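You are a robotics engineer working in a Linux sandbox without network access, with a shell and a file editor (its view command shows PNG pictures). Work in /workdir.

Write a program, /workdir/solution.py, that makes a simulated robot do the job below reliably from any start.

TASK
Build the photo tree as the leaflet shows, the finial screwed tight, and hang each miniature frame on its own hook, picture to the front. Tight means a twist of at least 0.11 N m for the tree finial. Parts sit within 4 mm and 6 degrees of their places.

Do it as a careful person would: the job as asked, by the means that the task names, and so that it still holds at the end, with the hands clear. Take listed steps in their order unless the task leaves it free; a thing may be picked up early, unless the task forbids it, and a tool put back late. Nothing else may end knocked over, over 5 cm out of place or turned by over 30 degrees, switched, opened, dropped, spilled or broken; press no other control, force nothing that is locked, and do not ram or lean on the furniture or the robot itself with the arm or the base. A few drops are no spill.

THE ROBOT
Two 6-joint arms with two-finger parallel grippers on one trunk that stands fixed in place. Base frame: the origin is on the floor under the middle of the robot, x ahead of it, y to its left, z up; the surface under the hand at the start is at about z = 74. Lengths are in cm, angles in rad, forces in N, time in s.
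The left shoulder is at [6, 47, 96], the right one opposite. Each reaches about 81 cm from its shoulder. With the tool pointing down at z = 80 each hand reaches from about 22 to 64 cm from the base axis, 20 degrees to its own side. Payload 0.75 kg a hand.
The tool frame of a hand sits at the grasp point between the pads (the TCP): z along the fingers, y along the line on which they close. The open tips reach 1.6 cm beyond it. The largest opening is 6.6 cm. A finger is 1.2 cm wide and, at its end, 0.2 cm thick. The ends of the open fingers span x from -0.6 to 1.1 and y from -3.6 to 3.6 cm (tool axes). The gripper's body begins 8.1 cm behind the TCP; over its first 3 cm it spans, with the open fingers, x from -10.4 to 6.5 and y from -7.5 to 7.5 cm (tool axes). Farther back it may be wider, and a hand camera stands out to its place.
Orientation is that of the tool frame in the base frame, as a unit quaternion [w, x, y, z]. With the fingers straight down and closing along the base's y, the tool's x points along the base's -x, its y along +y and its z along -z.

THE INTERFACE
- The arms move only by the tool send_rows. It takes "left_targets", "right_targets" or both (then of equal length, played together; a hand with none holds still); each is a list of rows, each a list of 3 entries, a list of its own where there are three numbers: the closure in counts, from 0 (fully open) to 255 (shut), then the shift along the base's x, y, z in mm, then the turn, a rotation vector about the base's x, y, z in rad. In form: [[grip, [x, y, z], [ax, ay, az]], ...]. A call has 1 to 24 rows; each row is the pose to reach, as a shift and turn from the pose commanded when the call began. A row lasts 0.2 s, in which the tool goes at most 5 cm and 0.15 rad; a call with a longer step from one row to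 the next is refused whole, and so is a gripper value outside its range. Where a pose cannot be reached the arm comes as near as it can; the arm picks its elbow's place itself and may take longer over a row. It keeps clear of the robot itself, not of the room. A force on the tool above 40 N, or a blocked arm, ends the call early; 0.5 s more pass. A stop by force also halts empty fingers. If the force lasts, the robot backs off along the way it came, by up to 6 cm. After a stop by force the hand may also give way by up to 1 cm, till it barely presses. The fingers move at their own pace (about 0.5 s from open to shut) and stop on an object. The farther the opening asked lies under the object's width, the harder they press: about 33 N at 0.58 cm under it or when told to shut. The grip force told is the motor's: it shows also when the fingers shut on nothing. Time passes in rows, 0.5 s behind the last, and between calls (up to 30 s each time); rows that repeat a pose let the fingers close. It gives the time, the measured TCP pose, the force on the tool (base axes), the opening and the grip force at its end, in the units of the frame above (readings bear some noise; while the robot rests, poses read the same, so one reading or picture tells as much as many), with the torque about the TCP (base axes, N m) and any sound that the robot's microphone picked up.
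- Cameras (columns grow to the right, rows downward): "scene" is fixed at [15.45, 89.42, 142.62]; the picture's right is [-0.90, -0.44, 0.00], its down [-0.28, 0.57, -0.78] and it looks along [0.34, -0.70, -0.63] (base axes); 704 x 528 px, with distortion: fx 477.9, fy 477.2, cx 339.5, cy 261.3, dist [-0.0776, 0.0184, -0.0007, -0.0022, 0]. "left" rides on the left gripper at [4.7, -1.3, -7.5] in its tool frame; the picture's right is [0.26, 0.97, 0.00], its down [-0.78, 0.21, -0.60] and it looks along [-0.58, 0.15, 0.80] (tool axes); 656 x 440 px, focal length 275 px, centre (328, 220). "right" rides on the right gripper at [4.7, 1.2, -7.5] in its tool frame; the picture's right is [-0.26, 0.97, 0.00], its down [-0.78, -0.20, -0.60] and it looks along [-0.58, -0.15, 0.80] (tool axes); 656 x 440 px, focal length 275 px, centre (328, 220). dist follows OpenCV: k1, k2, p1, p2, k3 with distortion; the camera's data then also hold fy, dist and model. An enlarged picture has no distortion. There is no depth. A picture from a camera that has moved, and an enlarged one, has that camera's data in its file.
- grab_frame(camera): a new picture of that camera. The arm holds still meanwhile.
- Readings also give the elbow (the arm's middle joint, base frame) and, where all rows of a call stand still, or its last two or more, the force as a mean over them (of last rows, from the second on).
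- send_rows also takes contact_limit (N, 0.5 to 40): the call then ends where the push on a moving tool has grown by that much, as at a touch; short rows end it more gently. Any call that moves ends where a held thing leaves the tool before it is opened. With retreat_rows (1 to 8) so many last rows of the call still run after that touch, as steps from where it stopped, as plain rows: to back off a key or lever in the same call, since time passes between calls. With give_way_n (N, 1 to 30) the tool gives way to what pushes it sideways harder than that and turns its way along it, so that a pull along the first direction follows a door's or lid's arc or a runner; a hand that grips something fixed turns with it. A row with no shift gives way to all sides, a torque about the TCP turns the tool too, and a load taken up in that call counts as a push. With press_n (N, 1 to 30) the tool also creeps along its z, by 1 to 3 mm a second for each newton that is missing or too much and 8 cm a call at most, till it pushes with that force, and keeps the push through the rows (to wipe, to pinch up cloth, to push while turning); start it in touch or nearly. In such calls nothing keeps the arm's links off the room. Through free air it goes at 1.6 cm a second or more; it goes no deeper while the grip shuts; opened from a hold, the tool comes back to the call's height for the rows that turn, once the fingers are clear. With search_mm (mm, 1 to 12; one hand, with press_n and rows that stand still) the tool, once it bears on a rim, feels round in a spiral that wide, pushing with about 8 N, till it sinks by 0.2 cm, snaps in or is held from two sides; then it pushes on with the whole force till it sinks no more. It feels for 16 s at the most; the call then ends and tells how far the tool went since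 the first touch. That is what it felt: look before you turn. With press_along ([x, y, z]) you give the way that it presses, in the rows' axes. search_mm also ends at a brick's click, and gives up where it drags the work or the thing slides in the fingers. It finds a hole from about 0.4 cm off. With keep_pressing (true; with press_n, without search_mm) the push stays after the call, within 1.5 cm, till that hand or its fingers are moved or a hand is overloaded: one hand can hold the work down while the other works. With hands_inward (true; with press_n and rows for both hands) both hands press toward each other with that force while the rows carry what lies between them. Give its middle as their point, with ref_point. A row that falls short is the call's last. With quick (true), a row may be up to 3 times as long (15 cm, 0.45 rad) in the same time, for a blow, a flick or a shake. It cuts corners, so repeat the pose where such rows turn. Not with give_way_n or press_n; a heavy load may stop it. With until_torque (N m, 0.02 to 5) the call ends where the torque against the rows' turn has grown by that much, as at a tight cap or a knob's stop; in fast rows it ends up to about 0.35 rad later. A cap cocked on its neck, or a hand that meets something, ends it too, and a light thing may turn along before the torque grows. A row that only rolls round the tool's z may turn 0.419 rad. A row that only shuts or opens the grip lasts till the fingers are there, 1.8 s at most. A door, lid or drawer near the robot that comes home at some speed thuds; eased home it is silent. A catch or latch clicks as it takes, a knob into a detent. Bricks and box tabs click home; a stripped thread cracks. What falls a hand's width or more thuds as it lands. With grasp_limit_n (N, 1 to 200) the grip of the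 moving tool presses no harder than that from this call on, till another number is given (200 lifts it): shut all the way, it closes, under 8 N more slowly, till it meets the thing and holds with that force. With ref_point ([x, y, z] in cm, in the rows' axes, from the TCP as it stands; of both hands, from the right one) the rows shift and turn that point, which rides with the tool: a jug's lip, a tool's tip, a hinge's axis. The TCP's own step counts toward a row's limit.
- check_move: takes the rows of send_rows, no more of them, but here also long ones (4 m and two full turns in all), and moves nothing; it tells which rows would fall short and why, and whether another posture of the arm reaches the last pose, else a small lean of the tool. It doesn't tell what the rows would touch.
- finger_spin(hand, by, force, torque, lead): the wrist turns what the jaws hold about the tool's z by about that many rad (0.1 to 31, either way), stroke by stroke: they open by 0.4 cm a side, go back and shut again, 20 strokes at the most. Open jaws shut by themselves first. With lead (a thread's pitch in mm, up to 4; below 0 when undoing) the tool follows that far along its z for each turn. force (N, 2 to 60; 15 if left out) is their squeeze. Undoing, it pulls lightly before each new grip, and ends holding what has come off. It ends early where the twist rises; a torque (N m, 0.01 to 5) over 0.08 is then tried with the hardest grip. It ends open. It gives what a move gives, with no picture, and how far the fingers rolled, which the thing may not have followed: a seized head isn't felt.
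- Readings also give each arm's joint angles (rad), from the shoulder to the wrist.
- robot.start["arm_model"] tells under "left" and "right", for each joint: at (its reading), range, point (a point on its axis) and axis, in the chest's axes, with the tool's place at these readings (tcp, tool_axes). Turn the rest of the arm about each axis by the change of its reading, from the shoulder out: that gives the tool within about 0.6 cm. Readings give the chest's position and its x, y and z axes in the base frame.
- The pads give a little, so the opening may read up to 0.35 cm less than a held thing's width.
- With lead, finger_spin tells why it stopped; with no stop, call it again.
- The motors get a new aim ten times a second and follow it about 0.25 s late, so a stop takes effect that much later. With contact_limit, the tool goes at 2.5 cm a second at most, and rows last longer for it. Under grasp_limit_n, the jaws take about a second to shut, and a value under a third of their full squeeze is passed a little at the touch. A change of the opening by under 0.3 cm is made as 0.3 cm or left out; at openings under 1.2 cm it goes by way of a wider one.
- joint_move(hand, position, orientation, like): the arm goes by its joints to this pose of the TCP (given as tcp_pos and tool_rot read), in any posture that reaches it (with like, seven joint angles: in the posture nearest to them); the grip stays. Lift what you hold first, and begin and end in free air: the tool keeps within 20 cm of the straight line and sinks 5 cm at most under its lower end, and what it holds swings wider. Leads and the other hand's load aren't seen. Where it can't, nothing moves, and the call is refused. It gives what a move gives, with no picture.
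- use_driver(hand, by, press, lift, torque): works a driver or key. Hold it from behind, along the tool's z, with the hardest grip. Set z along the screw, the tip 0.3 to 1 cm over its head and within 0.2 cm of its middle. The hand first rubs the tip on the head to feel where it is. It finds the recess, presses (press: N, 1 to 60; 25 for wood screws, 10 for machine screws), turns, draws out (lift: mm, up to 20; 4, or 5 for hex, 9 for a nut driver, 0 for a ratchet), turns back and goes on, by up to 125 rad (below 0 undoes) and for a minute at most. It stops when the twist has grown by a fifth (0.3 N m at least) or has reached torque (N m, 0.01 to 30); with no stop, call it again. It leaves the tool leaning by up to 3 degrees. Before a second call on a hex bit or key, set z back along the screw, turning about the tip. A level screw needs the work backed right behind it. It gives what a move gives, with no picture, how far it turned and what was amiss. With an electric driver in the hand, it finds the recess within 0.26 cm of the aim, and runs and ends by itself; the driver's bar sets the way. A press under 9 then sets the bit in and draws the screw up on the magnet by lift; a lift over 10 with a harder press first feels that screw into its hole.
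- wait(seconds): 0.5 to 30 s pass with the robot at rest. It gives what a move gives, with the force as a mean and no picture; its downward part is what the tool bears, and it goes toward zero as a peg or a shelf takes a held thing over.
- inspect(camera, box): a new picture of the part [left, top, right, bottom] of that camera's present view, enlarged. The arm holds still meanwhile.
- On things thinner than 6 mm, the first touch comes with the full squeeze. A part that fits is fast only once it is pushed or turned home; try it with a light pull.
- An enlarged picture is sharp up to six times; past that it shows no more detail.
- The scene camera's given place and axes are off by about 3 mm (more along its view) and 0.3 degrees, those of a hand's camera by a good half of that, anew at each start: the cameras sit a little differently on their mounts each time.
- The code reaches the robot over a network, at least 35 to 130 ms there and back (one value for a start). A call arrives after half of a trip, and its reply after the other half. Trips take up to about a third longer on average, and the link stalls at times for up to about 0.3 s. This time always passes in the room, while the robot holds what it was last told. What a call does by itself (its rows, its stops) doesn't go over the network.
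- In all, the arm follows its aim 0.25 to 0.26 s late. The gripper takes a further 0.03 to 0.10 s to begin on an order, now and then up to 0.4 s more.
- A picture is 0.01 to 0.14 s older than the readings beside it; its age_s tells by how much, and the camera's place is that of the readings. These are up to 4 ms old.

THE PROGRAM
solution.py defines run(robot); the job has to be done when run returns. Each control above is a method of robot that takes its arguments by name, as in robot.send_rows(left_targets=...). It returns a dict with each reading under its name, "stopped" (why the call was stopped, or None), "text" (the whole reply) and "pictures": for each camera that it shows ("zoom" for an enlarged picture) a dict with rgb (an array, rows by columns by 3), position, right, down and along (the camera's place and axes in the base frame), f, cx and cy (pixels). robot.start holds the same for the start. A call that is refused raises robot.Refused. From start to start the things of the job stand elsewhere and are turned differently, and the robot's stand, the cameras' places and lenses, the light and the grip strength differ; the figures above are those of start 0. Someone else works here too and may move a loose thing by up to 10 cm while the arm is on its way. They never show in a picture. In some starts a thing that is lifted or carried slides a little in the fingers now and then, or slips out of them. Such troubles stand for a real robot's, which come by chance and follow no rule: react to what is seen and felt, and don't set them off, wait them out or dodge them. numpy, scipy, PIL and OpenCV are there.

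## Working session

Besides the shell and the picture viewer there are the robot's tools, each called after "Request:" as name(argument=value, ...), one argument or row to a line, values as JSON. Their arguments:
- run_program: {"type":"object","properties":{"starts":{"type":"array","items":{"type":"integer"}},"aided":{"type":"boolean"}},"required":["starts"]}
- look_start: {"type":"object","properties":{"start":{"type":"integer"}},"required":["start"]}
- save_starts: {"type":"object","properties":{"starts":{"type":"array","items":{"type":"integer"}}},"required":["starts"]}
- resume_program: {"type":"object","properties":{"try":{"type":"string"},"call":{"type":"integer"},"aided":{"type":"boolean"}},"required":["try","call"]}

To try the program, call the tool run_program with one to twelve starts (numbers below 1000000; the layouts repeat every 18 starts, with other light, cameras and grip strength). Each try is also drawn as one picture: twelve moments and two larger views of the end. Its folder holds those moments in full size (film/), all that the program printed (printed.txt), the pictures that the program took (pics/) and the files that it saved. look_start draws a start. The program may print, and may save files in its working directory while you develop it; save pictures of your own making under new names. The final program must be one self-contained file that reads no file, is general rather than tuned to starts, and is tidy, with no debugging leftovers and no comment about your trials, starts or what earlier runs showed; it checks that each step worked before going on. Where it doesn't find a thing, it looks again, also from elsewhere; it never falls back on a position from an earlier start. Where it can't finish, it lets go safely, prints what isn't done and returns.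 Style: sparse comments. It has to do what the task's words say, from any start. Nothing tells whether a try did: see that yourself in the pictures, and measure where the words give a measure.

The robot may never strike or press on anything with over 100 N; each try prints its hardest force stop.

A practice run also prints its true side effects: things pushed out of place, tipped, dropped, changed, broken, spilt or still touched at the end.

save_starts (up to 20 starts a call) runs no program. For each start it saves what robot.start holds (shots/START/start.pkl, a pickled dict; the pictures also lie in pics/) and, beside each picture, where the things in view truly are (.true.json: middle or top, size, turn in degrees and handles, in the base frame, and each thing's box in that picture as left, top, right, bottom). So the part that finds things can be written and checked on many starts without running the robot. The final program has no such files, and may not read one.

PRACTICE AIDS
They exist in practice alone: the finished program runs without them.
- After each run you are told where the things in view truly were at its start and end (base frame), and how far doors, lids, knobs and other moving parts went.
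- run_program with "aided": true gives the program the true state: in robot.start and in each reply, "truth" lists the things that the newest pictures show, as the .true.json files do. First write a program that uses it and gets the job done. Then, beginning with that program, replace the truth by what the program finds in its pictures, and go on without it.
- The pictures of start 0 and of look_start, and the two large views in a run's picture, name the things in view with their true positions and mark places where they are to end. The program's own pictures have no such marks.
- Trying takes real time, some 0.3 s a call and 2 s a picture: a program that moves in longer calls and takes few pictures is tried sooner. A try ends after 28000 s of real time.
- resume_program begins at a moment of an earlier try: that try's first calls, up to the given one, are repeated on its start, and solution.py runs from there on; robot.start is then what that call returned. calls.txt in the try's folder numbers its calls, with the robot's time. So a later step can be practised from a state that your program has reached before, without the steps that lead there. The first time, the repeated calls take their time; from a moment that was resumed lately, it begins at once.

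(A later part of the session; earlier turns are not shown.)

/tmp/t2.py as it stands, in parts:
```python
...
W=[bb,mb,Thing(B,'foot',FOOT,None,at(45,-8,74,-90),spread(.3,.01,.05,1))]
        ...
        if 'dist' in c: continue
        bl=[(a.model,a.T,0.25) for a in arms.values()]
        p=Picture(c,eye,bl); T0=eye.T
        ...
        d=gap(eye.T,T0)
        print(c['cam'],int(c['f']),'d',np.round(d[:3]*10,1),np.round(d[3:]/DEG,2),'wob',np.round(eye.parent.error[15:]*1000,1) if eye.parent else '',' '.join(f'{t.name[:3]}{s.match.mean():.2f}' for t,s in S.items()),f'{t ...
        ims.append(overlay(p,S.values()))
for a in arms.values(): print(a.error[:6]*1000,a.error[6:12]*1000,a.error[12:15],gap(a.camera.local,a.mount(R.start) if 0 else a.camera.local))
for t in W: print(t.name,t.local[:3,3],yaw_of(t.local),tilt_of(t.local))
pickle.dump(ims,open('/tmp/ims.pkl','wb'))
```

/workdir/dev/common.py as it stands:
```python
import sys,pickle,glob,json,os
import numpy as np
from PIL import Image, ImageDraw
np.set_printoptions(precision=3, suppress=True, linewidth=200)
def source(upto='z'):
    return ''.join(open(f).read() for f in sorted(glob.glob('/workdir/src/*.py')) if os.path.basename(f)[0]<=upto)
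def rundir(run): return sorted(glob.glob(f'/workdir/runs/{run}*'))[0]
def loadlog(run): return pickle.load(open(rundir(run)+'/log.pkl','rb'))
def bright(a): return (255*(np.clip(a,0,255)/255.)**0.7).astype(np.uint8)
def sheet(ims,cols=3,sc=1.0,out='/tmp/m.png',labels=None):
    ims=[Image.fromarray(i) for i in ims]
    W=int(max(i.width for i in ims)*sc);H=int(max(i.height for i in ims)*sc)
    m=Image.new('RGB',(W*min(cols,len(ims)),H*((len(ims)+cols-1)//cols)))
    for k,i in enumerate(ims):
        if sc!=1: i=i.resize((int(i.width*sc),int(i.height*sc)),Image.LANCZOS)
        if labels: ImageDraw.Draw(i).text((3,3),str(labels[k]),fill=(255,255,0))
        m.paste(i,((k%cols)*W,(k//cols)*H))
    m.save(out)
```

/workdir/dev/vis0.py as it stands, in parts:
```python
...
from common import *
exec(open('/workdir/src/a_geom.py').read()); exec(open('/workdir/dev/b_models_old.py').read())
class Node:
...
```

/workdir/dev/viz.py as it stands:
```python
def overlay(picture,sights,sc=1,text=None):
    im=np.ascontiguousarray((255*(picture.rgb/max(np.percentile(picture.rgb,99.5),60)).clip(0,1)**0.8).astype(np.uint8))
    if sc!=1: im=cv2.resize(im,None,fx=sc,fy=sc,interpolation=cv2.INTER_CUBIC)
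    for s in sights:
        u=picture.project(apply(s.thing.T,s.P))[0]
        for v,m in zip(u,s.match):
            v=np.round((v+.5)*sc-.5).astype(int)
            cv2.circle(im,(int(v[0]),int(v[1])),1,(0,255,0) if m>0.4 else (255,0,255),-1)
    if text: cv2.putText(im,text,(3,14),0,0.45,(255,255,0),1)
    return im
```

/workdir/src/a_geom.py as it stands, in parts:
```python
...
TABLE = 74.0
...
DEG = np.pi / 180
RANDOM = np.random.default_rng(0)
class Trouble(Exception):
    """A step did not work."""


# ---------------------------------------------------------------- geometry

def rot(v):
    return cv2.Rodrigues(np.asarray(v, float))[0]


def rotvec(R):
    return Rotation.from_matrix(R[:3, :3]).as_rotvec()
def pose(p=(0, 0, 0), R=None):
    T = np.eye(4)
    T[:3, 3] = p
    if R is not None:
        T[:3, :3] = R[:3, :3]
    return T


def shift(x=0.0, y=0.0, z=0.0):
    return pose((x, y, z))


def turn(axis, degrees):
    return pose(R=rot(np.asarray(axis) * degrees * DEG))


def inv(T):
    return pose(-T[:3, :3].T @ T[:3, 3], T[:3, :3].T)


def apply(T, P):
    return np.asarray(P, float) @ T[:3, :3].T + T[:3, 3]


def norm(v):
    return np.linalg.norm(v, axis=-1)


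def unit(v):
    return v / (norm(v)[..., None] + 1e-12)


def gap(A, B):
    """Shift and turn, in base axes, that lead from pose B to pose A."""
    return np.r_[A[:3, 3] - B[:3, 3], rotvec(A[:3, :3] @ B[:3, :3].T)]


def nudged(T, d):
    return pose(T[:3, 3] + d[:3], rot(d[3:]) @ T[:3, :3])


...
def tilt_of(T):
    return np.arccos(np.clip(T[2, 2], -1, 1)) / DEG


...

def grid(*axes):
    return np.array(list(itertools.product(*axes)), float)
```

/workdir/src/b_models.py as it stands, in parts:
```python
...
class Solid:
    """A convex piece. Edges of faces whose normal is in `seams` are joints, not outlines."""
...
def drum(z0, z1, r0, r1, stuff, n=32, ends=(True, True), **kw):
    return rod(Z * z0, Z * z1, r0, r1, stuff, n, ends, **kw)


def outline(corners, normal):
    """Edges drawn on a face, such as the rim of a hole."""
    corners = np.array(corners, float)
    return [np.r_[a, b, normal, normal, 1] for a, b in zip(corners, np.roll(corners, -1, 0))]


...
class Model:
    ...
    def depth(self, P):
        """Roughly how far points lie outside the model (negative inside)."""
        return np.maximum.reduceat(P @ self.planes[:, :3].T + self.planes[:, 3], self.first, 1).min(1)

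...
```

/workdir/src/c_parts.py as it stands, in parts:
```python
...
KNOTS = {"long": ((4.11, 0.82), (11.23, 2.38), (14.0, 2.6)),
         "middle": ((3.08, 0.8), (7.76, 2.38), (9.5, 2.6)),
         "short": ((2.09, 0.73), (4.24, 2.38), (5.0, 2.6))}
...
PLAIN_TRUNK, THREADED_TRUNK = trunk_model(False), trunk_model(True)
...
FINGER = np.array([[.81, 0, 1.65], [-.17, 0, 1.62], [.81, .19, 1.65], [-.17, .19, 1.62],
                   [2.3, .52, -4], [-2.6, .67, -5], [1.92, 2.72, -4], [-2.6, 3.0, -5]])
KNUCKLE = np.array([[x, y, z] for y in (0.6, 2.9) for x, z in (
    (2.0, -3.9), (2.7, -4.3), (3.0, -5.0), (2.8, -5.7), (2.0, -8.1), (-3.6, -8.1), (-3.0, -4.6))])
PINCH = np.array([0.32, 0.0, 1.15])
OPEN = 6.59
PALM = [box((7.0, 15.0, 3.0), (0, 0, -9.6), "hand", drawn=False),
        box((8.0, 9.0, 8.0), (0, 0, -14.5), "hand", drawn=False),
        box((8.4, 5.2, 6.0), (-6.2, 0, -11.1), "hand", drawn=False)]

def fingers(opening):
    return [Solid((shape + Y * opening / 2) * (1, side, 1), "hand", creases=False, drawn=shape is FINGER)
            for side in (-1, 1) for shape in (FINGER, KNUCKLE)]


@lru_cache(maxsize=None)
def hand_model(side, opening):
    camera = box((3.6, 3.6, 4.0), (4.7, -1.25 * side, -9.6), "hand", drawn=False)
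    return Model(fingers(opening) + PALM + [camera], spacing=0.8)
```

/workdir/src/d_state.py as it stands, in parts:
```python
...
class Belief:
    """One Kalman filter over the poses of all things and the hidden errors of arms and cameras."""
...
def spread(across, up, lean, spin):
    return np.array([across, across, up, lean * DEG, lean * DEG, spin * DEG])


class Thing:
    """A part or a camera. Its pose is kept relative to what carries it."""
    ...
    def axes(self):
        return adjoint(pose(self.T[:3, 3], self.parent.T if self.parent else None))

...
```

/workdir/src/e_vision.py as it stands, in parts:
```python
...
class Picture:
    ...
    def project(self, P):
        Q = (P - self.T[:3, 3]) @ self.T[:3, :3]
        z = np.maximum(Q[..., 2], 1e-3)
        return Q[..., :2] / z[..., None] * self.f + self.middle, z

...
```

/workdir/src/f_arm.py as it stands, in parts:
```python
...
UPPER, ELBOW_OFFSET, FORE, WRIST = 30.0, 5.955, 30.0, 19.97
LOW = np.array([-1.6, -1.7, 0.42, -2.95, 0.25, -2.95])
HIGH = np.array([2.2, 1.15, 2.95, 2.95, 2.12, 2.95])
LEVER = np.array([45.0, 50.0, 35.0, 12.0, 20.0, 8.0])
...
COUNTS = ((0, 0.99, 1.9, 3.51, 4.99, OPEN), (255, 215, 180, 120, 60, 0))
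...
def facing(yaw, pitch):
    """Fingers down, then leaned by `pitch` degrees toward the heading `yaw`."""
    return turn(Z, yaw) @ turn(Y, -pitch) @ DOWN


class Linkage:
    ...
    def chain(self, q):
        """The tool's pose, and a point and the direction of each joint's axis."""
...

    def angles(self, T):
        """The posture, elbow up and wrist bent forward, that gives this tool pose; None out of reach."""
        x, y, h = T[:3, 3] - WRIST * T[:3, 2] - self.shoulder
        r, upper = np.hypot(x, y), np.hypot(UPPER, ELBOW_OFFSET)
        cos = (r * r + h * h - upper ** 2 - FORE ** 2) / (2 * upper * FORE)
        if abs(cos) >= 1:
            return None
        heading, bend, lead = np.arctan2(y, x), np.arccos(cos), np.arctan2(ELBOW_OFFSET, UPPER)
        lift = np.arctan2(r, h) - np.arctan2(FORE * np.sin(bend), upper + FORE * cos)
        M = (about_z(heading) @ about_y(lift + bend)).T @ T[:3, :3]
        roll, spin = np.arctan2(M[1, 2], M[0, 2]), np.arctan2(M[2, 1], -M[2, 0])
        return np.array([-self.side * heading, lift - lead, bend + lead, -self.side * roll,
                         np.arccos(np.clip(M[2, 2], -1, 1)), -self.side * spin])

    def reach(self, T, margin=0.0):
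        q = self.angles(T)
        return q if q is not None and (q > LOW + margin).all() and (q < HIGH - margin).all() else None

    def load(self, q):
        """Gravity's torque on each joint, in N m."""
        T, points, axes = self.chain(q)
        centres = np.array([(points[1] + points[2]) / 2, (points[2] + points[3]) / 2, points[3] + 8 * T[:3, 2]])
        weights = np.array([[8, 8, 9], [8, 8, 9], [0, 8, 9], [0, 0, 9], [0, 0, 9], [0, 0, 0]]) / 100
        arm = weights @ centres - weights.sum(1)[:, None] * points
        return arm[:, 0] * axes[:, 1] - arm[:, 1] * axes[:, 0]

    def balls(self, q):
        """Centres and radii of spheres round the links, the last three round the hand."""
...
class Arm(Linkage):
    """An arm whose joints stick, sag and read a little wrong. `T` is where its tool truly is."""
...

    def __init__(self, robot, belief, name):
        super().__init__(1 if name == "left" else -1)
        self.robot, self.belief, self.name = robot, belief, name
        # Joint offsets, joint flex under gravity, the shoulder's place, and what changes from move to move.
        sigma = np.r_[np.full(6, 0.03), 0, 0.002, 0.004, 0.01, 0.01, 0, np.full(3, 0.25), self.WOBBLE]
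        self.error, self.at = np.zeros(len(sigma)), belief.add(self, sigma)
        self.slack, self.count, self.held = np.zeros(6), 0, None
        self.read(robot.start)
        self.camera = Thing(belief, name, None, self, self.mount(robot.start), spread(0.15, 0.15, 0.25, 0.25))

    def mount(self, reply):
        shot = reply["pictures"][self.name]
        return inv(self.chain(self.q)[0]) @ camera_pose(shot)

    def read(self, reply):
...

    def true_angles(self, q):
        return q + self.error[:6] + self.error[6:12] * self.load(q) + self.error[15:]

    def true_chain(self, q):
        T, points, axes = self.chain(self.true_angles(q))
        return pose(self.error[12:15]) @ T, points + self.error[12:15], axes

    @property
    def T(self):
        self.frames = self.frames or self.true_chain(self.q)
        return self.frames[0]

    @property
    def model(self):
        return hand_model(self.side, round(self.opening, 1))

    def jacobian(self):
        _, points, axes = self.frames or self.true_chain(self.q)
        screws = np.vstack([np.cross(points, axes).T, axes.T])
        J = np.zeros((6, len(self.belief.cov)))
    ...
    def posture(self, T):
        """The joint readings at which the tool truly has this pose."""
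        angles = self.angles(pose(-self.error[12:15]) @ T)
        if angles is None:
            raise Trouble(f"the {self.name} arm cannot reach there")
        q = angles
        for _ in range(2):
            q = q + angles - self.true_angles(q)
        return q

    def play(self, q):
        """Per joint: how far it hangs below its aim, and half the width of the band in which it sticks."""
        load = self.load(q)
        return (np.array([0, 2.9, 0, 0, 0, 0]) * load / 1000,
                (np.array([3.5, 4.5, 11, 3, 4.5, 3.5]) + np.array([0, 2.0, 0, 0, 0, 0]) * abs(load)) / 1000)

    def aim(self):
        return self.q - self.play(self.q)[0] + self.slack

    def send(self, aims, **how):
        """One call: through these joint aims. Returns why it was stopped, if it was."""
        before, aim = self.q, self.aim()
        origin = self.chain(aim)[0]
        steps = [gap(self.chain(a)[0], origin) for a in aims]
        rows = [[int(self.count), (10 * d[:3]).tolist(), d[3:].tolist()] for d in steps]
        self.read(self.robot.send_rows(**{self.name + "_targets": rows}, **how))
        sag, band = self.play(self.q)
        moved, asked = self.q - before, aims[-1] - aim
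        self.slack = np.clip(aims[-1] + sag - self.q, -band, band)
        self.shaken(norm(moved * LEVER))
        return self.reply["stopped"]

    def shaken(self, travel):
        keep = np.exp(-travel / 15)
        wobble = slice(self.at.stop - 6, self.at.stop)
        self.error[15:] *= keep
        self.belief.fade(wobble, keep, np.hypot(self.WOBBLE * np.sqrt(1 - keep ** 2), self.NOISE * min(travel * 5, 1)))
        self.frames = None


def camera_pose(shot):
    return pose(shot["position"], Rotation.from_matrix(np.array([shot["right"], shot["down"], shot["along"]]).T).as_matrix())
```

```bash
cd /workdir; python3 - <<'E'
s=open('src/c_parts.py').read()
s=s.replace('''def fingers(opening):
    return [Solid((shape + Y * opening / 2) * (1, side, 1), "hand", creases=False, drawn=shape is FINGER)
            for side in (-1, 1) for shape in (FINGER, KNUCKLE)]
''','''@lru_cache(maxsize=None)
def finger_model(opening):
    return Model([Solid((shape + Y * opening / 2) * (1, side, 1), "hand", creases=False, drawn=shape is FINGER)
                  for side in (-1, 1) for shape in (FINGER, KNUCKLE)])
''').replace("Model(fingers(opening) + PALM","Model(finger_model(opening).solids + PALM")
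open('src/c_parts.py','w').write(s)
s=open('/tmp/t2.py').read()
s=s.replace("bl=[(a.model,a.T,0.25) for a in arms.values()]","bl=[(finger_model(a.opening) if a.name==c['cam'] else a.model,a.T,0.2) for a in arms.values()]")
s=s.replace("        print(c['cam'],int","        if S and (c['f']<300 or len(sys.argv)>2): print(c['cam'],int").replace("for t in W: print","for t in W[:9]: print")
open('/tmp/t2.py','w').write(s)
E
python3 /tmp/t2.py 008_start4
```

```text
left 274 d [-0.8  0.2 -0.5] [ 0.69 -2.7   1.42] wob [ 0.  -0.1  0.  -0.6 -0.4  0.5] bb0.84 thr0.76 lon0.91 mid0.20 fin0.80 0.1s
right 274 d [-3.  -0.6  4.8] [-0.13 -1.93  0.02] wob [ 0.  -0.1 -0.1 -0.3 -0.   0.1] mb0.70 foo0.79 pur0.84 red0.74 gre0.66 blu0.76 yel0.72 whi0.60 pla0.56 0.2s
left 274 d [-0.2 -0.1 -0.1] [-0.01 -0.02 -0.07] wob [ 0.2 -0.1 -0.  -0.2 -0.5  0.4] bb0.80 low0.89 thr0.71 lon0.94 mid0.93 fin0.79 0.1s
right 274 d [-0.1 -0.  -0. ] [ 0.02 -0.05  0.03] wob [ 0.2 -0.2 -0.2 -0.3 -0.4  0.1] mb0.73 foo0.91 red0.67 gre0.66 yel0.73 whi0.59 pla0.53 0.1s
left 274 d [-0.  -0.1 -0.1] [ 0.04  0.01 -0.02] wob [ 0.3 -0.1  0.1 -0.3 -0.3  0.3] bb0.82 low0.91 thr0.75 lon0.97 mid0.94 fin0.79 0.1s
right 274 d [-0.1 -0.1 -0.2] [-0.04  0.03  0.02] wob [ 0.2 -0.1  0.  -0.5  0.  -0.1] mb0.71 foo0.90 red0.76 gre0.60 yel0.80 whi0.62 pla0.50 0.1s
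left 274 d [ 0.1 -0.1 -0. ] [ 0.01 -0.   -0.  ] wob [ 0.3 -0.1  0.1 -0.3 -0.3  0.2] bb0.82 foo0.86 low0.91 thr0.75 lon0.96 mid0.95 fin0.83 0.1s
right 274 d [-0.  -0.1 -0.1] [0.   0.02 0.02] wob [ 0.3  0.   0.2 -0.3  0.2 -0.3] mb0.75 foo0.92 gre0.67 whi0.56 pla0.54 0.1s
left 274 d [-0.   0.  -0.1] [ 0.   -0.04  0.03] wob [ 0.2 -0.1 -0.  -0.6 -0.5  0.4] bb0.81 foo0.81 low0.91 thr0.73 lon0.96 mid0.95 fin0.79 0.1s
right 274 d [ 0.1  0.1 -0.1] [-0.02 -0.05 -0.01] wob [ 0.4  0.   0.2 -0.2 -0.1 -0.3] mb0.68 foo0.84 pla0.49 0.1s
left 274 d [-0.2  0.1 -0.1] [ 0.01 -0.    0.  ] wob [ 0.1 -0.1  0.1 -0.7 -0.2  0.5] bb0.85 thr0.74 lon0.94 mid0.89 fin0.80 0.1s
right 274 d [-0.  0. -0.] [0.01 0.   0.01] wob [ 0.4 -0.   0.2 -0.3 -0.  -0.4] mb0.73 foo0.91 pur0.69 red0.74 gre0.67 blu0.74 yel0.74 whi0.59 pla0.52 0.1s
left 274 d [-0.6  1.1 -6.3] [0.16 0.11 0.03] wob [-0.1  0.2  0.6 -1.  -1.2  0.4] bb0.93 low0.84 lon0.87 mid0.90 sho0.85 0.3s
left 274 d [-1.8 -0.1  0.4] [ 0.13 -0.04 -0.04] wob [ 0.  -0.2  0.4 -0.6 -0.   0.3] bb0.80 mb0.96 foo0.84 low0.82 upp0.84 thr0.85 lon0.85 mid0.86 sho0.83 0.4s
left 274 d [0.1 0.7 0.5] [ 0.05 -0.08 -0.04] wob [-0.6 -0.8 -0.2 -0.5  0.3  0. ] bb0.93 mb0.72 foo0.80 low0.73 upp0.79 thr0.81 lon0.90 mid0.85 sho0.72 pur0.74 red0.45 gre0.61 blu0.90 yel0.88 whi0.78 0.4s
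left 274 d [-0.5  0.6 -0.6] [0.07 0.05 0.05] wob [-0.1  0.2  0.7 -0.1 -0.2  0.5] bb0.88 lon0.82 mid0.80 sho0.84 fin0.75 0.4s
left 274 d [-0.1 -0.4 -1.1] [0.11 0.05 0.05] wob [ 0.7  1.   0.4 -0.7 -0.6  1.5] bb0.80 low0.73 upp0.79 thr0.81 lon0.86 mid0.85 sho0.83 fin0.93 0.3s
left 274 d [ 0.8  0.3 -0.2] [ 0.18 -0.12  0.15] wob [-0.1  0.4 -0.3  1.  -2.1  0.2] bb0.92 mb0.72 foo0.81 thr0.83 mid0.77 sho0.95 pur0.85 red0.73 gre0.67 blu0.79 yel0.69 whi0.77 fin0.81 0.4s
right 274 d [ 0.8 -4.2 -4.8] [-0.01  0.01  0.03] wob [-0.4  0.2  0.9 -0.9 -1.8  0. ] mb0.63 foo0.96 pur0.71 red0.59 gre0.52 blu0.83 yel0.78 whi0.55 pla0.77 0.4s
right 274 d [-3.3 -0.8  0.4] [0.02 0.44 0.42] wob [-0.6 -0.3  0.9 -1.7  0.  -1.6] mb0.68 foo0.79 pur0.69 red0.78 gre0.76 blu0.81 yel0.91 pla0.78 0.3s
right 274 d [0.2 0.1 0.5] [ 0.17 -0.05 -0.31] wob [-1.5 -1.1  0.4  0.   0.1  0.1] mb0.70 foo0.97 pur0.68 red0.80 gre0.76 blu0.80 yel0.89 pla0.79 0.4s
right 274 d [-0.2  1.1  0.5] [ 0.25 -0.26  0.05] wob [ 0.5 -0.1 -0.4  0.5 -2.5  0. ] mb0.64 pur0.84 red0.83 gre0.84 blu0.70 yel0.63 whi0.64 0.3s
right 274 d [0.  0.2 0.8] [ 0.08 -0.15  0.11] wob [ 0.4 -0.4 -0.5 -0.7 -0.7 -1.1] mb0.70 foo0.88 pur0.73 0.3s
right 274 d [ 0.1 -0.2 -0.5] [-0.09 -0.03 -0.04] wob [-0.   0.8  0.2 -0.   0.8 -0. ] mb0.86 foo0.86 0.2s
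right 274 d [ 0.7 -0.2  0.2] [ 0.1  -0.25 -0.04] wob [-0.4 -0.2 -0.3 -0.1 -1.8 -0.8] bb0.87 foo0.79 low0.77 upp0.76 thr0.79 lon0.74 mid0.68 sho0.70 0.3s
[  9.233   5.902  -3.451 -36.154 -33.091  32.789] [-0.    -0.189 -0.549  0.759  4.589  0.   ] [-0.539 -0.102  0.073] [0. 0. 0. 0. 0. 0.]
[  5.901   2.243  -0.953 -21.773 -29.226   2.352] [-0.     0.841 -2.146 -0.209 -1.946 -0.   ] [-0.503  0.095  0.2  ] [0. 0. 0. 0. 0. 0.]
bb [40.496 27.978 73.992] -95.61885174374409 0.011786189510844354
mb [ 41.382 -40.009  73.995] -86.00938212748272 0.034058290666318325
foot [45.302 -7.952 74.005] -89.90310699918255 0.016807437631733816
lower trunk [9.521 3.513 0.614] 0.005530681405293132 0.05084493890051995
upper trunk [ 9.527 10.522  0.605] -0.04819966142021405 0.014239468830523449
threaded trunk [ 9.521 -3.501  0.609] -0.10692652767558591 0.03406593559435547
long [-10.023  -0.001   1.818] 89.9564014138609 0.08890275241181718
middle [-4.008  4.013  1.813] 90.00092307567239 0.07825169445914158
short [2.007 8.515 1.819] 90.02123361239352 0.04451302640060355
```

```bash
cd /workdir; cat > /tmp/t3.py <<'E'
import sys,time; sys.path.insert(0,'/workdir/dev')
from common import *
exec(source('f'))
F={0:(55,7),1:(45,7),2:(50,-8),3:(50,12),4:(45,-8),5:(50,2),6:(55,-3),7:(50,2),8:(45,7),9:(50,-3),10:(50,2),11:(50,-3),12:(60,7),13:(55,-8),14:(60,-3),15:(55,-8),16:(45,12),17:(45,7)}
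ims=[]
for s in map(int,sys.argv[1:]):
    c=pickle.load(open(f'shots/{s}/start.pkl','rb'))['pictures']['scene']; T=camera_pose(c); im=np.ascontiguousarray(bright(c['rgb']))
    K=np.array([[c['f'],0,c['cx']-.5],[0,c['fy'],c['cy']-.5],[0,0,1]])
    def line(a,b,col):
        P=apply(inv(T),np.linspace(a,b,60)); P=P[(P[:,2]>1)&(abs(P[:,:2]/P[:,2:]).max(1)<1)]
        if len(P):
            for u in cv2.projectPoints(P,np.zeros(3),np.zeros(3),K,np.array(c['dist']))[0][:,0]: cv2.circle(im,tuple(np.round(u).astype(int)),1,col,-1)
    fx,fy=F[s%18]
    line([18,-62,83],[18,62,83],(255,0,0)); line([18,62,83],[-15,62,83],(255,0,0)); line([18,-62,83],[-15,-62,83],(255,0,0))
    t=[[fx-25,fy+61,74],[fx-25,fy-57,74],[fx+45,fy-57,74],[fx+45,fy+61,74]]
    for a,b in zip(t,t[1:]+t[:1]): line(a,b,(0,0,255))
    t=[[fx+14.85,fy-7.4,74],[fx+14.85,fy-49.4,74],[fx+28,fy-49.4,100.5],[fx+28,fy-7.4,100.5]]
    for a,b in zip(t,t[1:]+t[:1]): line(a,b,(0,160,0))
    ims.append(im)
sheet(ims,cols=2)
E
python3 /tmp/t3.py 6 17 12 4
```

```text
(no output)
```

View /tmp/m.png

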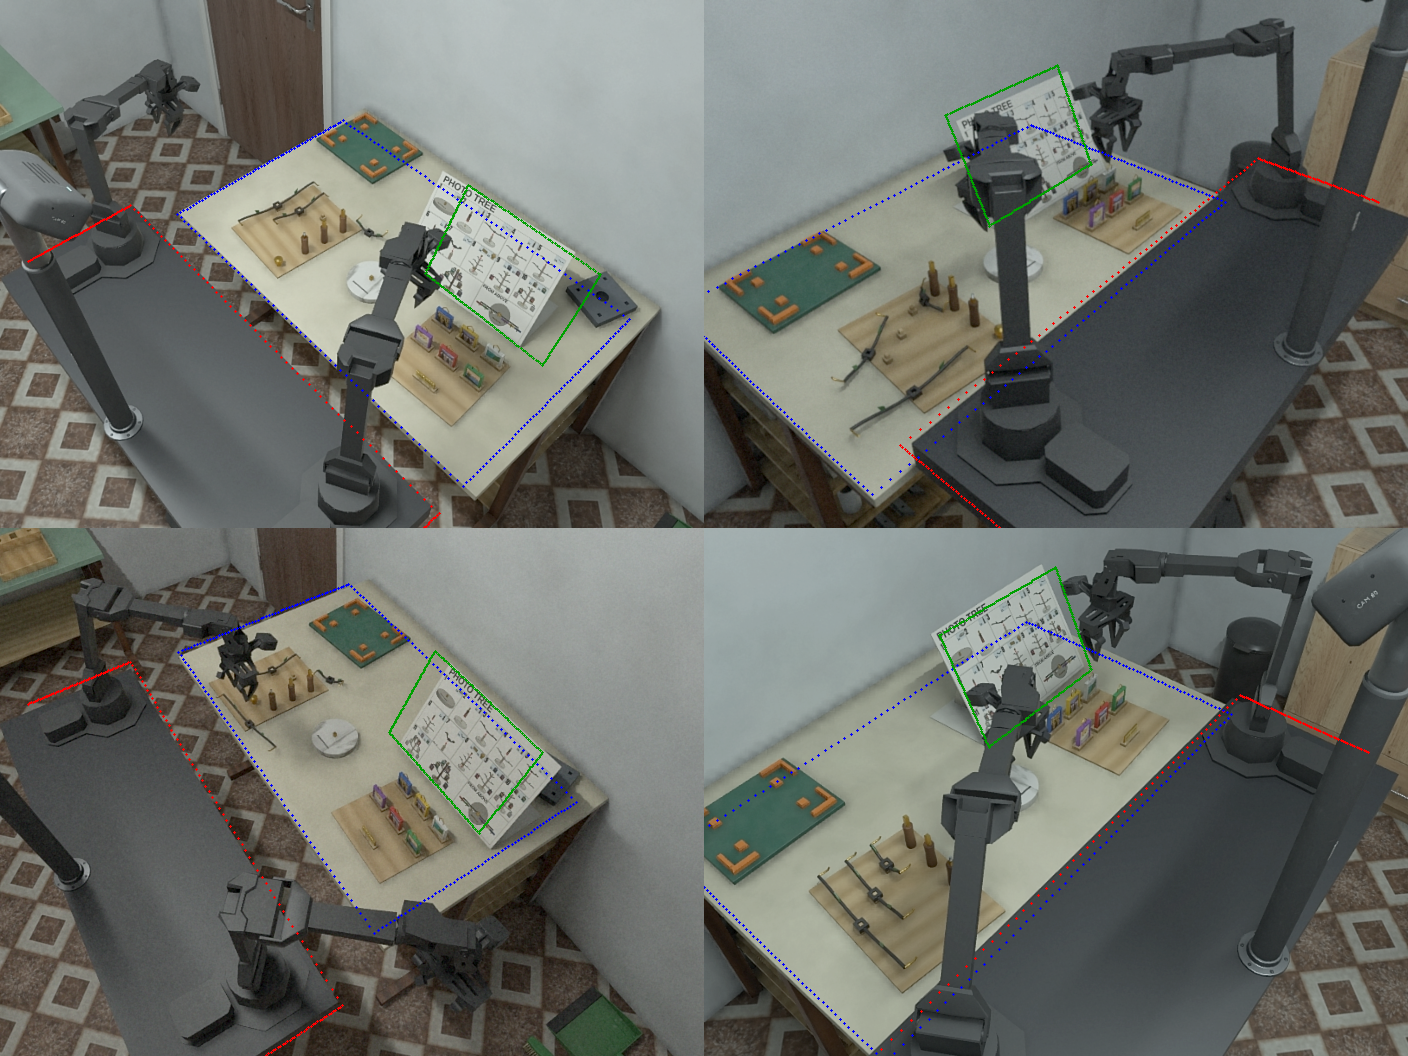

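```bash
cd /workdir; python3 - <<'E'
s=open('src/f_arm.py').read()
a=s.index('    def angles(self, T):'); b=s.index('    def load(self, q):')
s=s[:a]+'''    def angles(self, T):
        """The postures, elbow up and wrist bent forward, that give these tool poses; NaN out of reach."""
        x, y, h = np.moveaxis(T[..., :3, 3] - WRIST * T[..., :3, 2] - self.shoulder, -1, 0)
        r, upper = np.hypot(x, y), np.hypot(UPPER, ELBOW_OFFSET)
        cos = (r * r + h * h - upper ** 2 - FORE ** 2) / (2 * upper * FORE)
        bend = np.arccos(np.where(abs(cos) < 1, cos, np.nan))
        heading, lead = np.arctan2(y, x), np.arctan2(ELBOW_OFFSET, UPPER)
        lift = np.arctan2(r, h) - np.arctan2(FORE * np.sin(bend), upper + FORE * cos)
        c, s, cp, sp = np.cos(heading), np.sin(heading), np.cos(lift + bend), np.sin(lift + bend)
        forearm = np.stack([np.stack(v, -1) for v in ((c * cp, s * cp, -sp), (-s, c, 0 * c), (c * sp, s * sp, cp))], -2)
        M = forearm @ T[..., :3, :3]
        roll, spin = np.arctan2(M[..., 1, 2], M[..., 0, 2]), np.arctan2(M[..., 2, 1], -M[..., 2, 0])
        return np.stack([-self.side * heading, lift - lead, bend + lead, -self.side * roll,
                         np.arccos(np.clip(M[..., 2, 2], -1, 1)), -self.side * spin], -1)

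    def strain(self, T):
        """A cost for working in these tool poses: it grows toward the joints' limits and is infinite beyond."""
        q = self.angles(T)
        room = np.minimum(q - LOW, HIGH - q)
        cost = (np.maximum(1 - room / (0.3, 0.3, 0.5, 0.3, 0.3, 0.3), 0) ** 2).sum(-1) * 2
        return np.where((room > 0).all(-1), cost + 0.1 * abs(q[..., 3]) + 0.1 * abs(q[..., 5]), np.inf)

'''+s[b:]
s=s.replace("        if angles is None:\n","        if np.isnan(angles).any():\n")
a=s.index('    def send(self, aims'); b=s.index('    def shaken(self')
s=s[:a]+'''    def send(self, aims, **how):
        """One call through these joint aims."""
        before, origin = self.q, self.chain(self.aim())[0]
        steps = [gap(self.chain(a)[0], origin) for a in aims]
        rows = [[int(self.count), (10 * d[:3]).tolist(), d[3:].tolist()] for d in steps]
        self.read(self.robot.send_rows(**{self.name + "_targets": rows}, **how))
        self.slack = aims[-1] + self.play(self.q)[0] - self.q
        self.shaken(norm((self.q - before) * LEVER))
        if self.reply["stopped"]:
            self.slack = np.zeros(6)
            raise Stopped(self.reply["stopped"])

    def drive(self, path, pace=3.0, touching=False, **how):
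        """Follow these postures, leading each joint by its play."""
        aims, q, slack, way, leg = [], self.q, self.slack, np.zeros(6), np.zeros(6)
        for goal in path:
            sag, band = self.play(goal)
            step = np.where(abs(goal - q) * LEVER > 0.012, goal - q, 0)
            now = np.sign(step)
            leg = np.where(now * way < 0, 0, leg) + abs(step)
            way = np.where(now != 0, now, way)
            slack = np.where(now != 0, now * np.maximum(0.85 * band, now * slack), slack)
            if not aims:
                aims.append(q - self.play(q)[0] + slack)
            q = q + step
            aims.append(q - sag + slack)
        while aims:
            rows, last = [], self.aim()
            while aims and len(rows) < 24:
                d = gap(self.chain(aims[0])[0], self.chain(last)[0])
                n = int(max(norm(d[:3]) / pace, norm(d[3:]) / min(0.05 * pace, 0.12), abs(aims[0] - last).max() / 0.15)) + 1
                last = last + (aims[0] - last) / n
                rows.append(last)
                aims = aims[n == 1:]
            self.send(rows, **how)
        if not touching:
            pulled = (way != 0) & (way * (q - self.q) < leg - 0.0007)
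            self.slack = np.where(pulled, way * self.play(self.q)[1], self.slack)

    def line(self, T, pace=1.5, **how):
        """Move the tool straight to this pose."""
        start, d = self.T, gap(T, self.T)
        n = int(max(norm(d[:3]) / pace, norm(d[3:]) / 0.1)) + 1
        path = np.array([self.posture(nudged(start, d * i / n)) for i in range(1, n + 1)])
        if abs(np.diff(np.vstack([self.q, path]), axis=0)).max() > 0.7:
            raise Trouble(f"the {self.name} wrist would have to flip")
        self.drive(path, max(pace, 1.0) * 1.3, **how)

    def settle(self, T, within=0.1, point=PINCH, tries=6):
        """Bring the tool to this pose; `point` is the place on it that matters."""
        for _ in range(tries):
            if norm(apply(T, point) - apply(self.T, point)) < within and norm(gap(T, self.T)[3:]) < 0.2 * within + 0.003:
                return True
            self.line(T)
        return False

    def jaws(self, opening, **how):
        self.count = round(np.interp(opening, *COUNTS))
        self.send([self.aim()] * 2, **how)

'''+s[b:]
s=s.replace('''    def __init__(self, robot, belief, name):''','''    def __init__(self, robot, belief, name):''')
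s=s.replace('''        self.camera = Thing(belief, name, None, self, self.mount(robot.start), spread(0.15, 0.15, 0.25, 0.25))

    def mount(self, reply):
        shot = reply["pictures"][self.name]
        return inv(self.chain(self.q)[0]) @ camera_pose(shot)
''','''        mount = inv(self.T) @ camera_pose(robot.start["pictures"][name])
        self.camera = Thing(belief, name, None, self, mount, spread(0.15, 0.15, 0.25, 0.25))
        self.fingers = Thing(belief, "fingers", None, self, np.eye(4), spread(0.02, 0.02, 0.1, 0.1))
''')
open('src/f_arm.py','w').write(s)
s=open('src/a_geom.py').read()
s=s.replace('''    """A step did not work."""
''','''    """A step did not work."""


class Stopped(Trouble):
    """The robot ended a move early."""


class Missing(Trouble):
    """A thing is not where it was thought to be."""
''')
open('src/a_geom.py','w').write(s)
s=open('src/c_parts.py').read()
a=s.index('@lru_cache(maxsize=None)\ndef hand_model')
s=s[:a]+'''@lru_cache(maxsize=None)
def palm_model(side):
    return Model(PALM + [box((3.6, 3.6, 4.0), (4.7, -1.25 * side, -9.6), "hand", drawn=False)], spacing=1.2)


LINK = Model([drum(-4, 36, 4.5, 4.5, "hand", 8, drawn=False)])
PLATFORM = Model([box((45, 126, 23), (-5.2, 0, 71.5), "hand", drawn=False)])
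TABLE_TOP = Model([box((122, 74, 2), (0, 37, -1), "table", seams=(Y, -Z))])
# The space behind the frame board, where the leaflet leans, from the middle of the table's front edge.
LEAFLET = Model([Solid(np.array([(x, y, z) for x in (-6, 61) for y, z in ((39, 0), (74, 0), (50, 28), (74, 28))]),
                       "paper", drawn=False)])


'''
s=s.replace('''                  for side in (-1, 1) for shape in (FINGER, KNUCKLE)])''','''                  for side in (-1, 1) for shape in (FINGER, KNUCKLE)], spacing=0.8)''')
open('src/c_parts.py','w').write(s)
s=open('src/f_arm.py').read()
s=s.replace('''    @property
    def model(self):
        return hand_model(self.side, round(self.opening, 1))

''','''    def outline(self, eye):
        """The models that may hide things from this camera, each with its pose and a margin."""
        T, points, _ = self.true_chain(self.q)
        shapes = [(finger_model(round(self.opening, 1)), T, 0.15)]
        if eye is not self.camera:
            shapes.append((palm_model(self.side), T, 0.0))
            shapes += [(LINK, pointing(a, b - a), 0.0) for a, b in ((points[1], points[2]), (points[2], points[3]))]
        return shapes

''')
open('src/f_arm.py','w').write(s)
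s=open('src/a_geom.py').read()
s=s.replace('''def grid(''','''def pointing(p, z, y=None):
    """A pose at p whose z axis runs along z, and whose y axis is as near to y as it can be."""
    z = unit(np.asarray(z, float))
    x = unit(np.cross(np.eye(3)[abs(z).argmin()] if y is None else y, z))
    return pose(p, np.c_[x, np.cross(z, x), z])


def grid(''')
open('src/a_geom.py','w').write(s)
E
cat > src/g_site.py <<'E'
# ---------------------------------------------------------------- the workplace

class Room:
    """What one arm has to keep clear of, as things stand now."""

    def __init__(self, site, arm, without=None):
        self.arm, self.table = arm, inv(site.table.T)
        things = [t for t in site.things if t is not without and t is not arm.held]
        self.clouds = [apply(t.T, t.model.cloud) for t in things]
        self.centres = np.array([apply(t.T, t.model.centre) for t in things]).reshape(-1, 3)
        self.radii = np.array([t.model.radius for t in things])
        self.coarse = np.vstack([c[::7] for c in self.clouds] + [np.zeros(3)])
        self.slabs = [(TABLE_TOP, self.table), (LEAFLET, self.table), (PLATFORM, np.eye(4))]
        other = site.other(arm)
        self.other = other.balls(other.true_angles(other.q))

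    def clearance(self, model, T, limit):
        near = norm(self.centres - apply(T, model.centre)) < self.radii + model.radius + limit
        least = limit
        if near.any():
            least = model.clearance(apply(inv(T), np.vstack([self.clouds[i] for i in np.flatnonzero(near)])), limit)
        return min([least] + [slab.clearance(apply(back @ T, model.cloud), limit) for slab, back in self.slabs])

    def body(self, angles, limit):
        """Clearance of the palm and the links in this posture."""
        centres, radii = self.arm.balls(angles)
        to_other = (cdist(centres, self.other[0]) - radii[:, None] - self.other[1]).min() - 2
        centres, radii = centres[5:-2], radii[5:-2]
        to_things = (cdist(centres, self.coarse).min(1) - radii).min()
        to_slabs = min((slab.depth(apply(back, centres)) - radii).min() for slab, back in self.slabs)
        palm = self.clearance(palm_model(self.arm.side), self.arm.chain(angles)[0], limit)
        return min(palm, to_other, to_things, to_slabs)

    def freedom(self, angles, opening, limit=2.0):
        """Clearance of the whole arm with what it holds."""
        T, held = self.arm.chain(angles)[0], self.arm.held
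        least = min(self.body(angles, limit), self.clearance(finger_model(round(opening, 1)), T, limit))
        if held:
            inset = apply(self.table @ T @ held.local, held.model.centre)[1]
            least = min(least, self.clearance(held.model, T @ held.local, limit), max(inset / 2, 0.3))
        return least

    def route(self, start, goal, opening):
        """Postures that lead freely from one posture to another: a roadmap whose edges are checked on demand."""
        ends = np.array([start, goal])
        tight = np.array([self.freedom(q, opening) for q in ends])

        def passable(a, b):
            n = int(norm((b - a) * LEVER) / 1.5) + 2
            for t in RANDOM.permutation(n):
                q = a + (b - a) * (t + 1) / (n + 1)
                needed = min(1.5, (tight - 0.2 - 0.15 * abs(tight) + 0.15 * norm((ends - q) * LEVER)).min())
                if self.freedom(q, opening) < needed:
                    return False
            return True

        stops, good, bad = ends, set(), []
        for scatter in (0, 3, 5, 8, 12):
            stops = np.vstack([stops] + [q for q in self.detours(ends, scatter) if self.freedom(q, opening) > 1.5])
            cost = cdist(stops * LEVER, stops * LEVER) + 4
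            for _ in range(120):
                for i, j in bad:
                    cost[i, j] = cost[j, i] = 0
                before, path = dijkstra(cost, indices=0, return_predecessors=True)[1], [1]
                if before[1] < 0:
                    break
                while path[0]:
                    path.insert(0, before[path[0]])
                for edge in zip(path, path[1:]):
                    if edge not in good and not passable(*stops[list(edge)]):
                        bad.append(edge)
                        break
                    good.add(edge)
                else:
                    return stops[path[1:]]
        raise Trouble(f"no free way for the {self.arm.name} arm")

    def detours(self, ends, scatter):
        for _ in range(40 if scatter else 0):
            q = ends[0] + (ends[1] - ends[0]) * np.clip(RANDOM.uniform(-0.5, 1.5), 0, 1)
            T = self.arm.chain(q)[0]
            away = Z * RANDOM.uniform(0, 2.5 * scatter) - T[:3, 2] * RANDOM.uniform(0, scatter)
            T = nudged(T, np.r_[away, 0, 0, 0] + RANDOM.normal(size=6) * spread(0.6, 0.3, 1.5, 3) * scatter)
            if np.isfinite(self.arm.strain(T)):
                yield self.arm.angles(T)


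class Site:
    """The robot, its cameras and the things whose places are known."""

    def __init__(self, robot):
        self.robot, self.belief, self.things = robot, Belief(), []
        self.arms = self.left, self.right = [Arm(robot, self.belief, name) for name in ("left", "right")]
        shot = robot.start["pictures"]["scene"]
        self.scene = Thing(self.belief, "scene", None, None, camera_pose(shot), spread(0.35, 0.35, 0.3, 0.3))
        self.lenses = {name: Picture(robot.start["pictures"][name], eye, [])
                       for name, eye in (("scene", self.scene), ("left", self.left.camera), ("right", self.right.camera))}
        self.table = None

    def other(self, arm):
        return self.right if arm is self.left else self.left

    def add(self, name, model, parent, local, sigma):
        self.things.append(Thing(self.belief, name, model, parent, local, sigma))
        return self.things[-1]

    def lens(self, eye):
        """The camera's plain view as it is now, without taking a picture."""
        lens = self.lenses[eye.name]
        lens.T, lens.blockers = eye.T, [shape for arm in self.arms for shape in arm.outline(eye)]
        return lens

    def shoot(self, eye, points=None, margin=0.6):
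        """A picture: the whole view, or one enlarged round these points. None if they are out of view."""
        lens = self.lens(eye)
        if points is None and eye is not self.scene:
            return Picture(self.robot.grab_frame(camera=eye.name)["pictures"][eye.name], eye, lens.blockers)
        middle, size = lens.size / 2, lens.size
        if points is not None:
            u, z = lens.project(points)
            if not ((z > 2) & (u > 0).all(1) & (u < size).all(1)).any():
                return None
            low, high = np.clip(u[z > 2].min(0), 0, size), np.clip(u[z > 2].max(0), 0, size)
            size = size * np.clip(((high - low + 2 * margin * lens.f / z[z > 2].mean()) / size).max(), 1 / 6, 1)
            middle = np.clip((low + high) / 2, size / 2, lens.size - size / 2)
        corners = np.r_[middle - size / 2, middle + size / 2].round().astype(int).tolist()
        return Picture(self.robot.inspect(camera=eye.name, box=corners)["pictures"]["zoom"], eye, lens.blockers)

    def look(self, eye, points=None, margin=0.6, without=()):
        """Take a picture and fit all known things to it. Returns the sights of those in view."""
        picture = self.shoot(eye, points, margin)
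        things = [t for t in self.things if t not in without]
        return fit(self.belief, picture, things, things) if picture else {}

    def travel(self, arm, T, opening=None):
        """Move the tool to this pose by a free way; the jaws take the given opening on the way."""
        goal = arm.posture(T)
        path = Room(self, arm).route(arm.true_angles(arm.q), arm.true_angles(goal), max(opening or 0, arm.opening))
        path = [q - (arm.true_angles(q) - q) for q in path[:-1]] + [goal]
        if opening:
            arm.count = round(np.interp(opening, *COUNTS))
        last = ([arm.q] + path)[-2]
        slow = min(2.0 / (norm((goal - last) * LEVER) + 1e-6), 0.5)
        corners = [q for q in path[:-1] for _ in range(2)]
        arm.drive(corners + [goal + (last - goal) * slow * k for k in (1, 0.3, 0)])

    def park(self, arm):
        T = pose((21, 44 * arm.side, 106)) @ facing(0, 0)
        if norm(gap(T, arm.T)[:3]) > 4:
            self.travel(arm, T)


E
cat > src/h_plan.py <<'E'
# ---------------------------------------------------------------- grasps and where parts may rest

BACK_OFF = 4.5


class Grasp:
    """A tool pose in a part's axes. A positive pitch puts the hand's camera on the lower side."""

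    def __init__(self, point, closing, down, pitch, width, cost, spare=1.6):
        self.T = pointing(point, down, closing) @ turn(Y, -pitch) @ pose(-PINCH)
        self.width, self.cost, self.wide = width, cost, min(width + spare, OPEN)


class Berth:
    """A pose in which a part rests, with the shifts, in base axes, that lead it out into free air."""

    def __init__(self, T, way, cost=0.0):
        self.T, self.way, self.cost = T, [pose(d) @ T for d in way], cost


def around(axis, start, step=15):
    return [rot(axis * a * DEG) @ start for a in range(0, 360, step)]


def trunk_grasps(part):
    height = 7.15 if part.model is THREADED_TRUNK else 7.7
    out = [Grasp(Z * height, c, -Z, p, 0.9, abs(p - 25) / 25) for c in around(Z, X, 90) for p in range(-45, 61, 10)]
    if tilt_of(part.T) > 30:
        across = unit(np.cross(part.T[2, :3], Z))
        out += [Grasp(Z * 5.0, c, -Z, p, 2.05, 1.5) for c in (across, -across) for p in range(-90, 91, 8)]
    return out


def branch_grasps(part):
    out = [Grasp(Z * 0.78, c, -Z, p, 2.19, abs(p - 5) / 25) for c in (Y, -Y) for p in range(-40, 41, 10)]
    (x0, z0), (x1, z1), _ = KNOTS[part.name]
    for side, share in itertools.product((-1, 1), (0.3, 0.55)):
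        along = unit(np.array([side * (x1 - x0), 0, z1 - z0]))
        point = np.array([side * x0, 0, z0]) + share * np.array([side * (x1 - x0), 0, z1 - z0])
        out += [Grasp(point, way * c, np.cross(c, along), p, 0.69, 3 + share + abs(p) / 60, 1.3)
                for c in around(along, Y) for way in (-1, 1) for p in (-40, -20, 0, 20, 40)]
    return out


def finial_grasps(part):
    start = unit(np.cross(part.T[2, :3], Z)) if tilt_of(part.T) > 20 else X
    return [Grasp(Z * 2.05, c, -Z, p, 2.56, min(abs(p) / 15, 2)) for c in around(Z, start, 30) for p in range(-180, 180, 6)]


def frame_grasps(part):
    return [Grasp(Z * z, c, -Z, p, 5.2, abs(z - 4.6) / 2 + min(abs(p - 40) / 40, 2) + (c[0] > 0) * 0.5)
            for z in (3.6, 4.6) for c in (X, -X) for p in range(-180, 180, 6)]


def plate_grasps(part):
    out = [Grasp(Z * 2.05, c, -Z, p, 6.0, min(abs(p - 45) / 40, 2)) for c in (X, -X) for p in range(-180, 180, 6)]
    return out + [Grasp((x, 0, 2.15), c, -Z, p, 0.36, 1.5) for x in (-2, 0, 2) for c in (Y, -Y) for p in range(-45, 46, 15)]


def grasps_of(part):
    kinds = {"trunk": trunk_grasps, "branch": branch_grasps, "finial": finial_grasps, "frame": frame_grasps, "plate": plate_grasps}
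    return kinds[part.kind](part)


class Planner:
    """Finds the grasps and resting places by which a part gets from where it is to one of its goals."""

    def __init__(self, site, part, holder=None):
        self.part, self.holder = part, holder
        self.rooms = {arm: Room(site, arm, part) for arm in site.arms}
        for arm, room in self.rooms.items():
            other = site.other(arm)
            room.other = other.balls(other.angles(pose((21, 44 * other.side, 106)) @ facing(0, 0)))
        self.options = [(arm, grasp) for arm in site.arms for grasp in grasps_of(part)]
        if holder:
            self.options.append((holder, holder.grasp))
            holder.grasp.T = inv(part.local)

    def rough(self, berth):
        """The cost of each grasp at this berth, from reach and the table alone."""
        cost = np.empty(len(self.options))
        for arm in self.rooms:
            mine = np.array([a is arm for a, _ in self.options])
            G = np.array([g.T for a, g in self.options if a is arm])
            tool = berth.T @ G
            strain = np.max([arm.strain(T) for T in (tool, tool @ shift(z=-BACK_OFF), berth.way[-1] @ G)], 0)
            lowest = (tool[:, 2, :3] @ palm_model(arm.side).points.T).min(1) + tool[:, 2, 3]
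            cost[mine] = np.where((lowest > TABLE + 0.3) & (tool[:, 2, 2] < 0.1), strain, np.inf)
        return cost + berth.cost + np.array([g.cost for _, g in self.options]) / 2

    def squeeze(self, berth, arm, grasp):
        """The added cost for tight room at this berth, infinite where the hand does not fit."""
        room, tool = self.rooms[arm], berth.T @ grasp.T
        wide, shut = finger_model(round(grasp.wide, 1)), finger_model(round(grasp.width, 1))
        tips, body = 0.6, 1.5
        for model in (wide, palm_model(arm.side)):
            if model.clearance(apply(inv(grasp.T), self.part.model.cloud), 1) < 0.08:
                return np.inf
        poses = [(wide, tool @ shift(z=-back)) for back in (0, 1, 2.5, BACK_OFF)]
        for a, b in zip([berth.T] + berth.way, berth.way):
            poses += [(shut, (a + (b - a) * t) @ grasp.T) for t in (0.5, 1)]
        for model, T in poses:
            if not np.isfinite(arm.strain(T)):
                return np.inf
            tips, body = min(tips, room.clearance(model, T, 0.6)), min(body, room.body(arm.angles(T), 1.5))
            if tips < 0.08 or body < 0.25:
                return np.inf
        return 3 * (0.6 - tips) + 2 * (1.5 - body)

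    def plan(self, start, goals, stops=(), hops=1):
        """The first arm and grasp, and the berth to bring the part to. None if there is no way."""
        berths = ([start] if start else []) + list(goals) + list(stops)
        first, last = int(bool(start)), int(bool(start)) + len(goals)
        cost, checked = np.array([self.rough(b) for b in berths]), set()
        held = np.r_[np.full(len(self.options) - 1, np.inf), 0]
        for _ in range(1500):
            taken, left = [cost[0] if start else held], []
            for _ in range(hops):
                left.append(taken[-1] + cost)
                arrival = left[-1][last:].min(1, initial=np.inf)[:, None] + 4
                taken.append((arrival + cost[last:]).min(0, initial=np.inf))
            hop = int(np.argmin([total[first:last].min() for total in left]))
            b = first + left[hop][first:last].min(1).argmin()
            if not np.isfinite(left[hop][b].min()):
                return None
            edges = []
            for k in range(hop, -1, -1):
                g, target = left[k][b].argmin(), b
                b = last + (left[k - 1][last:].min(1) + cost[last:, g]).argmin() if k else 0
                edges += [(target, g)] + ([(b, g)] if k or start else [])
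            fresh = [edge for edge in edges if edge not in checked]
            if not fresh:
                return *self.options[g], berths[target]
            for b, g in fresh:
                cost[b, g] += self.squeeze(berths[b], *self.options[g])
                checked.add((b, g))
        return None


E
```

```text
(no output)
```

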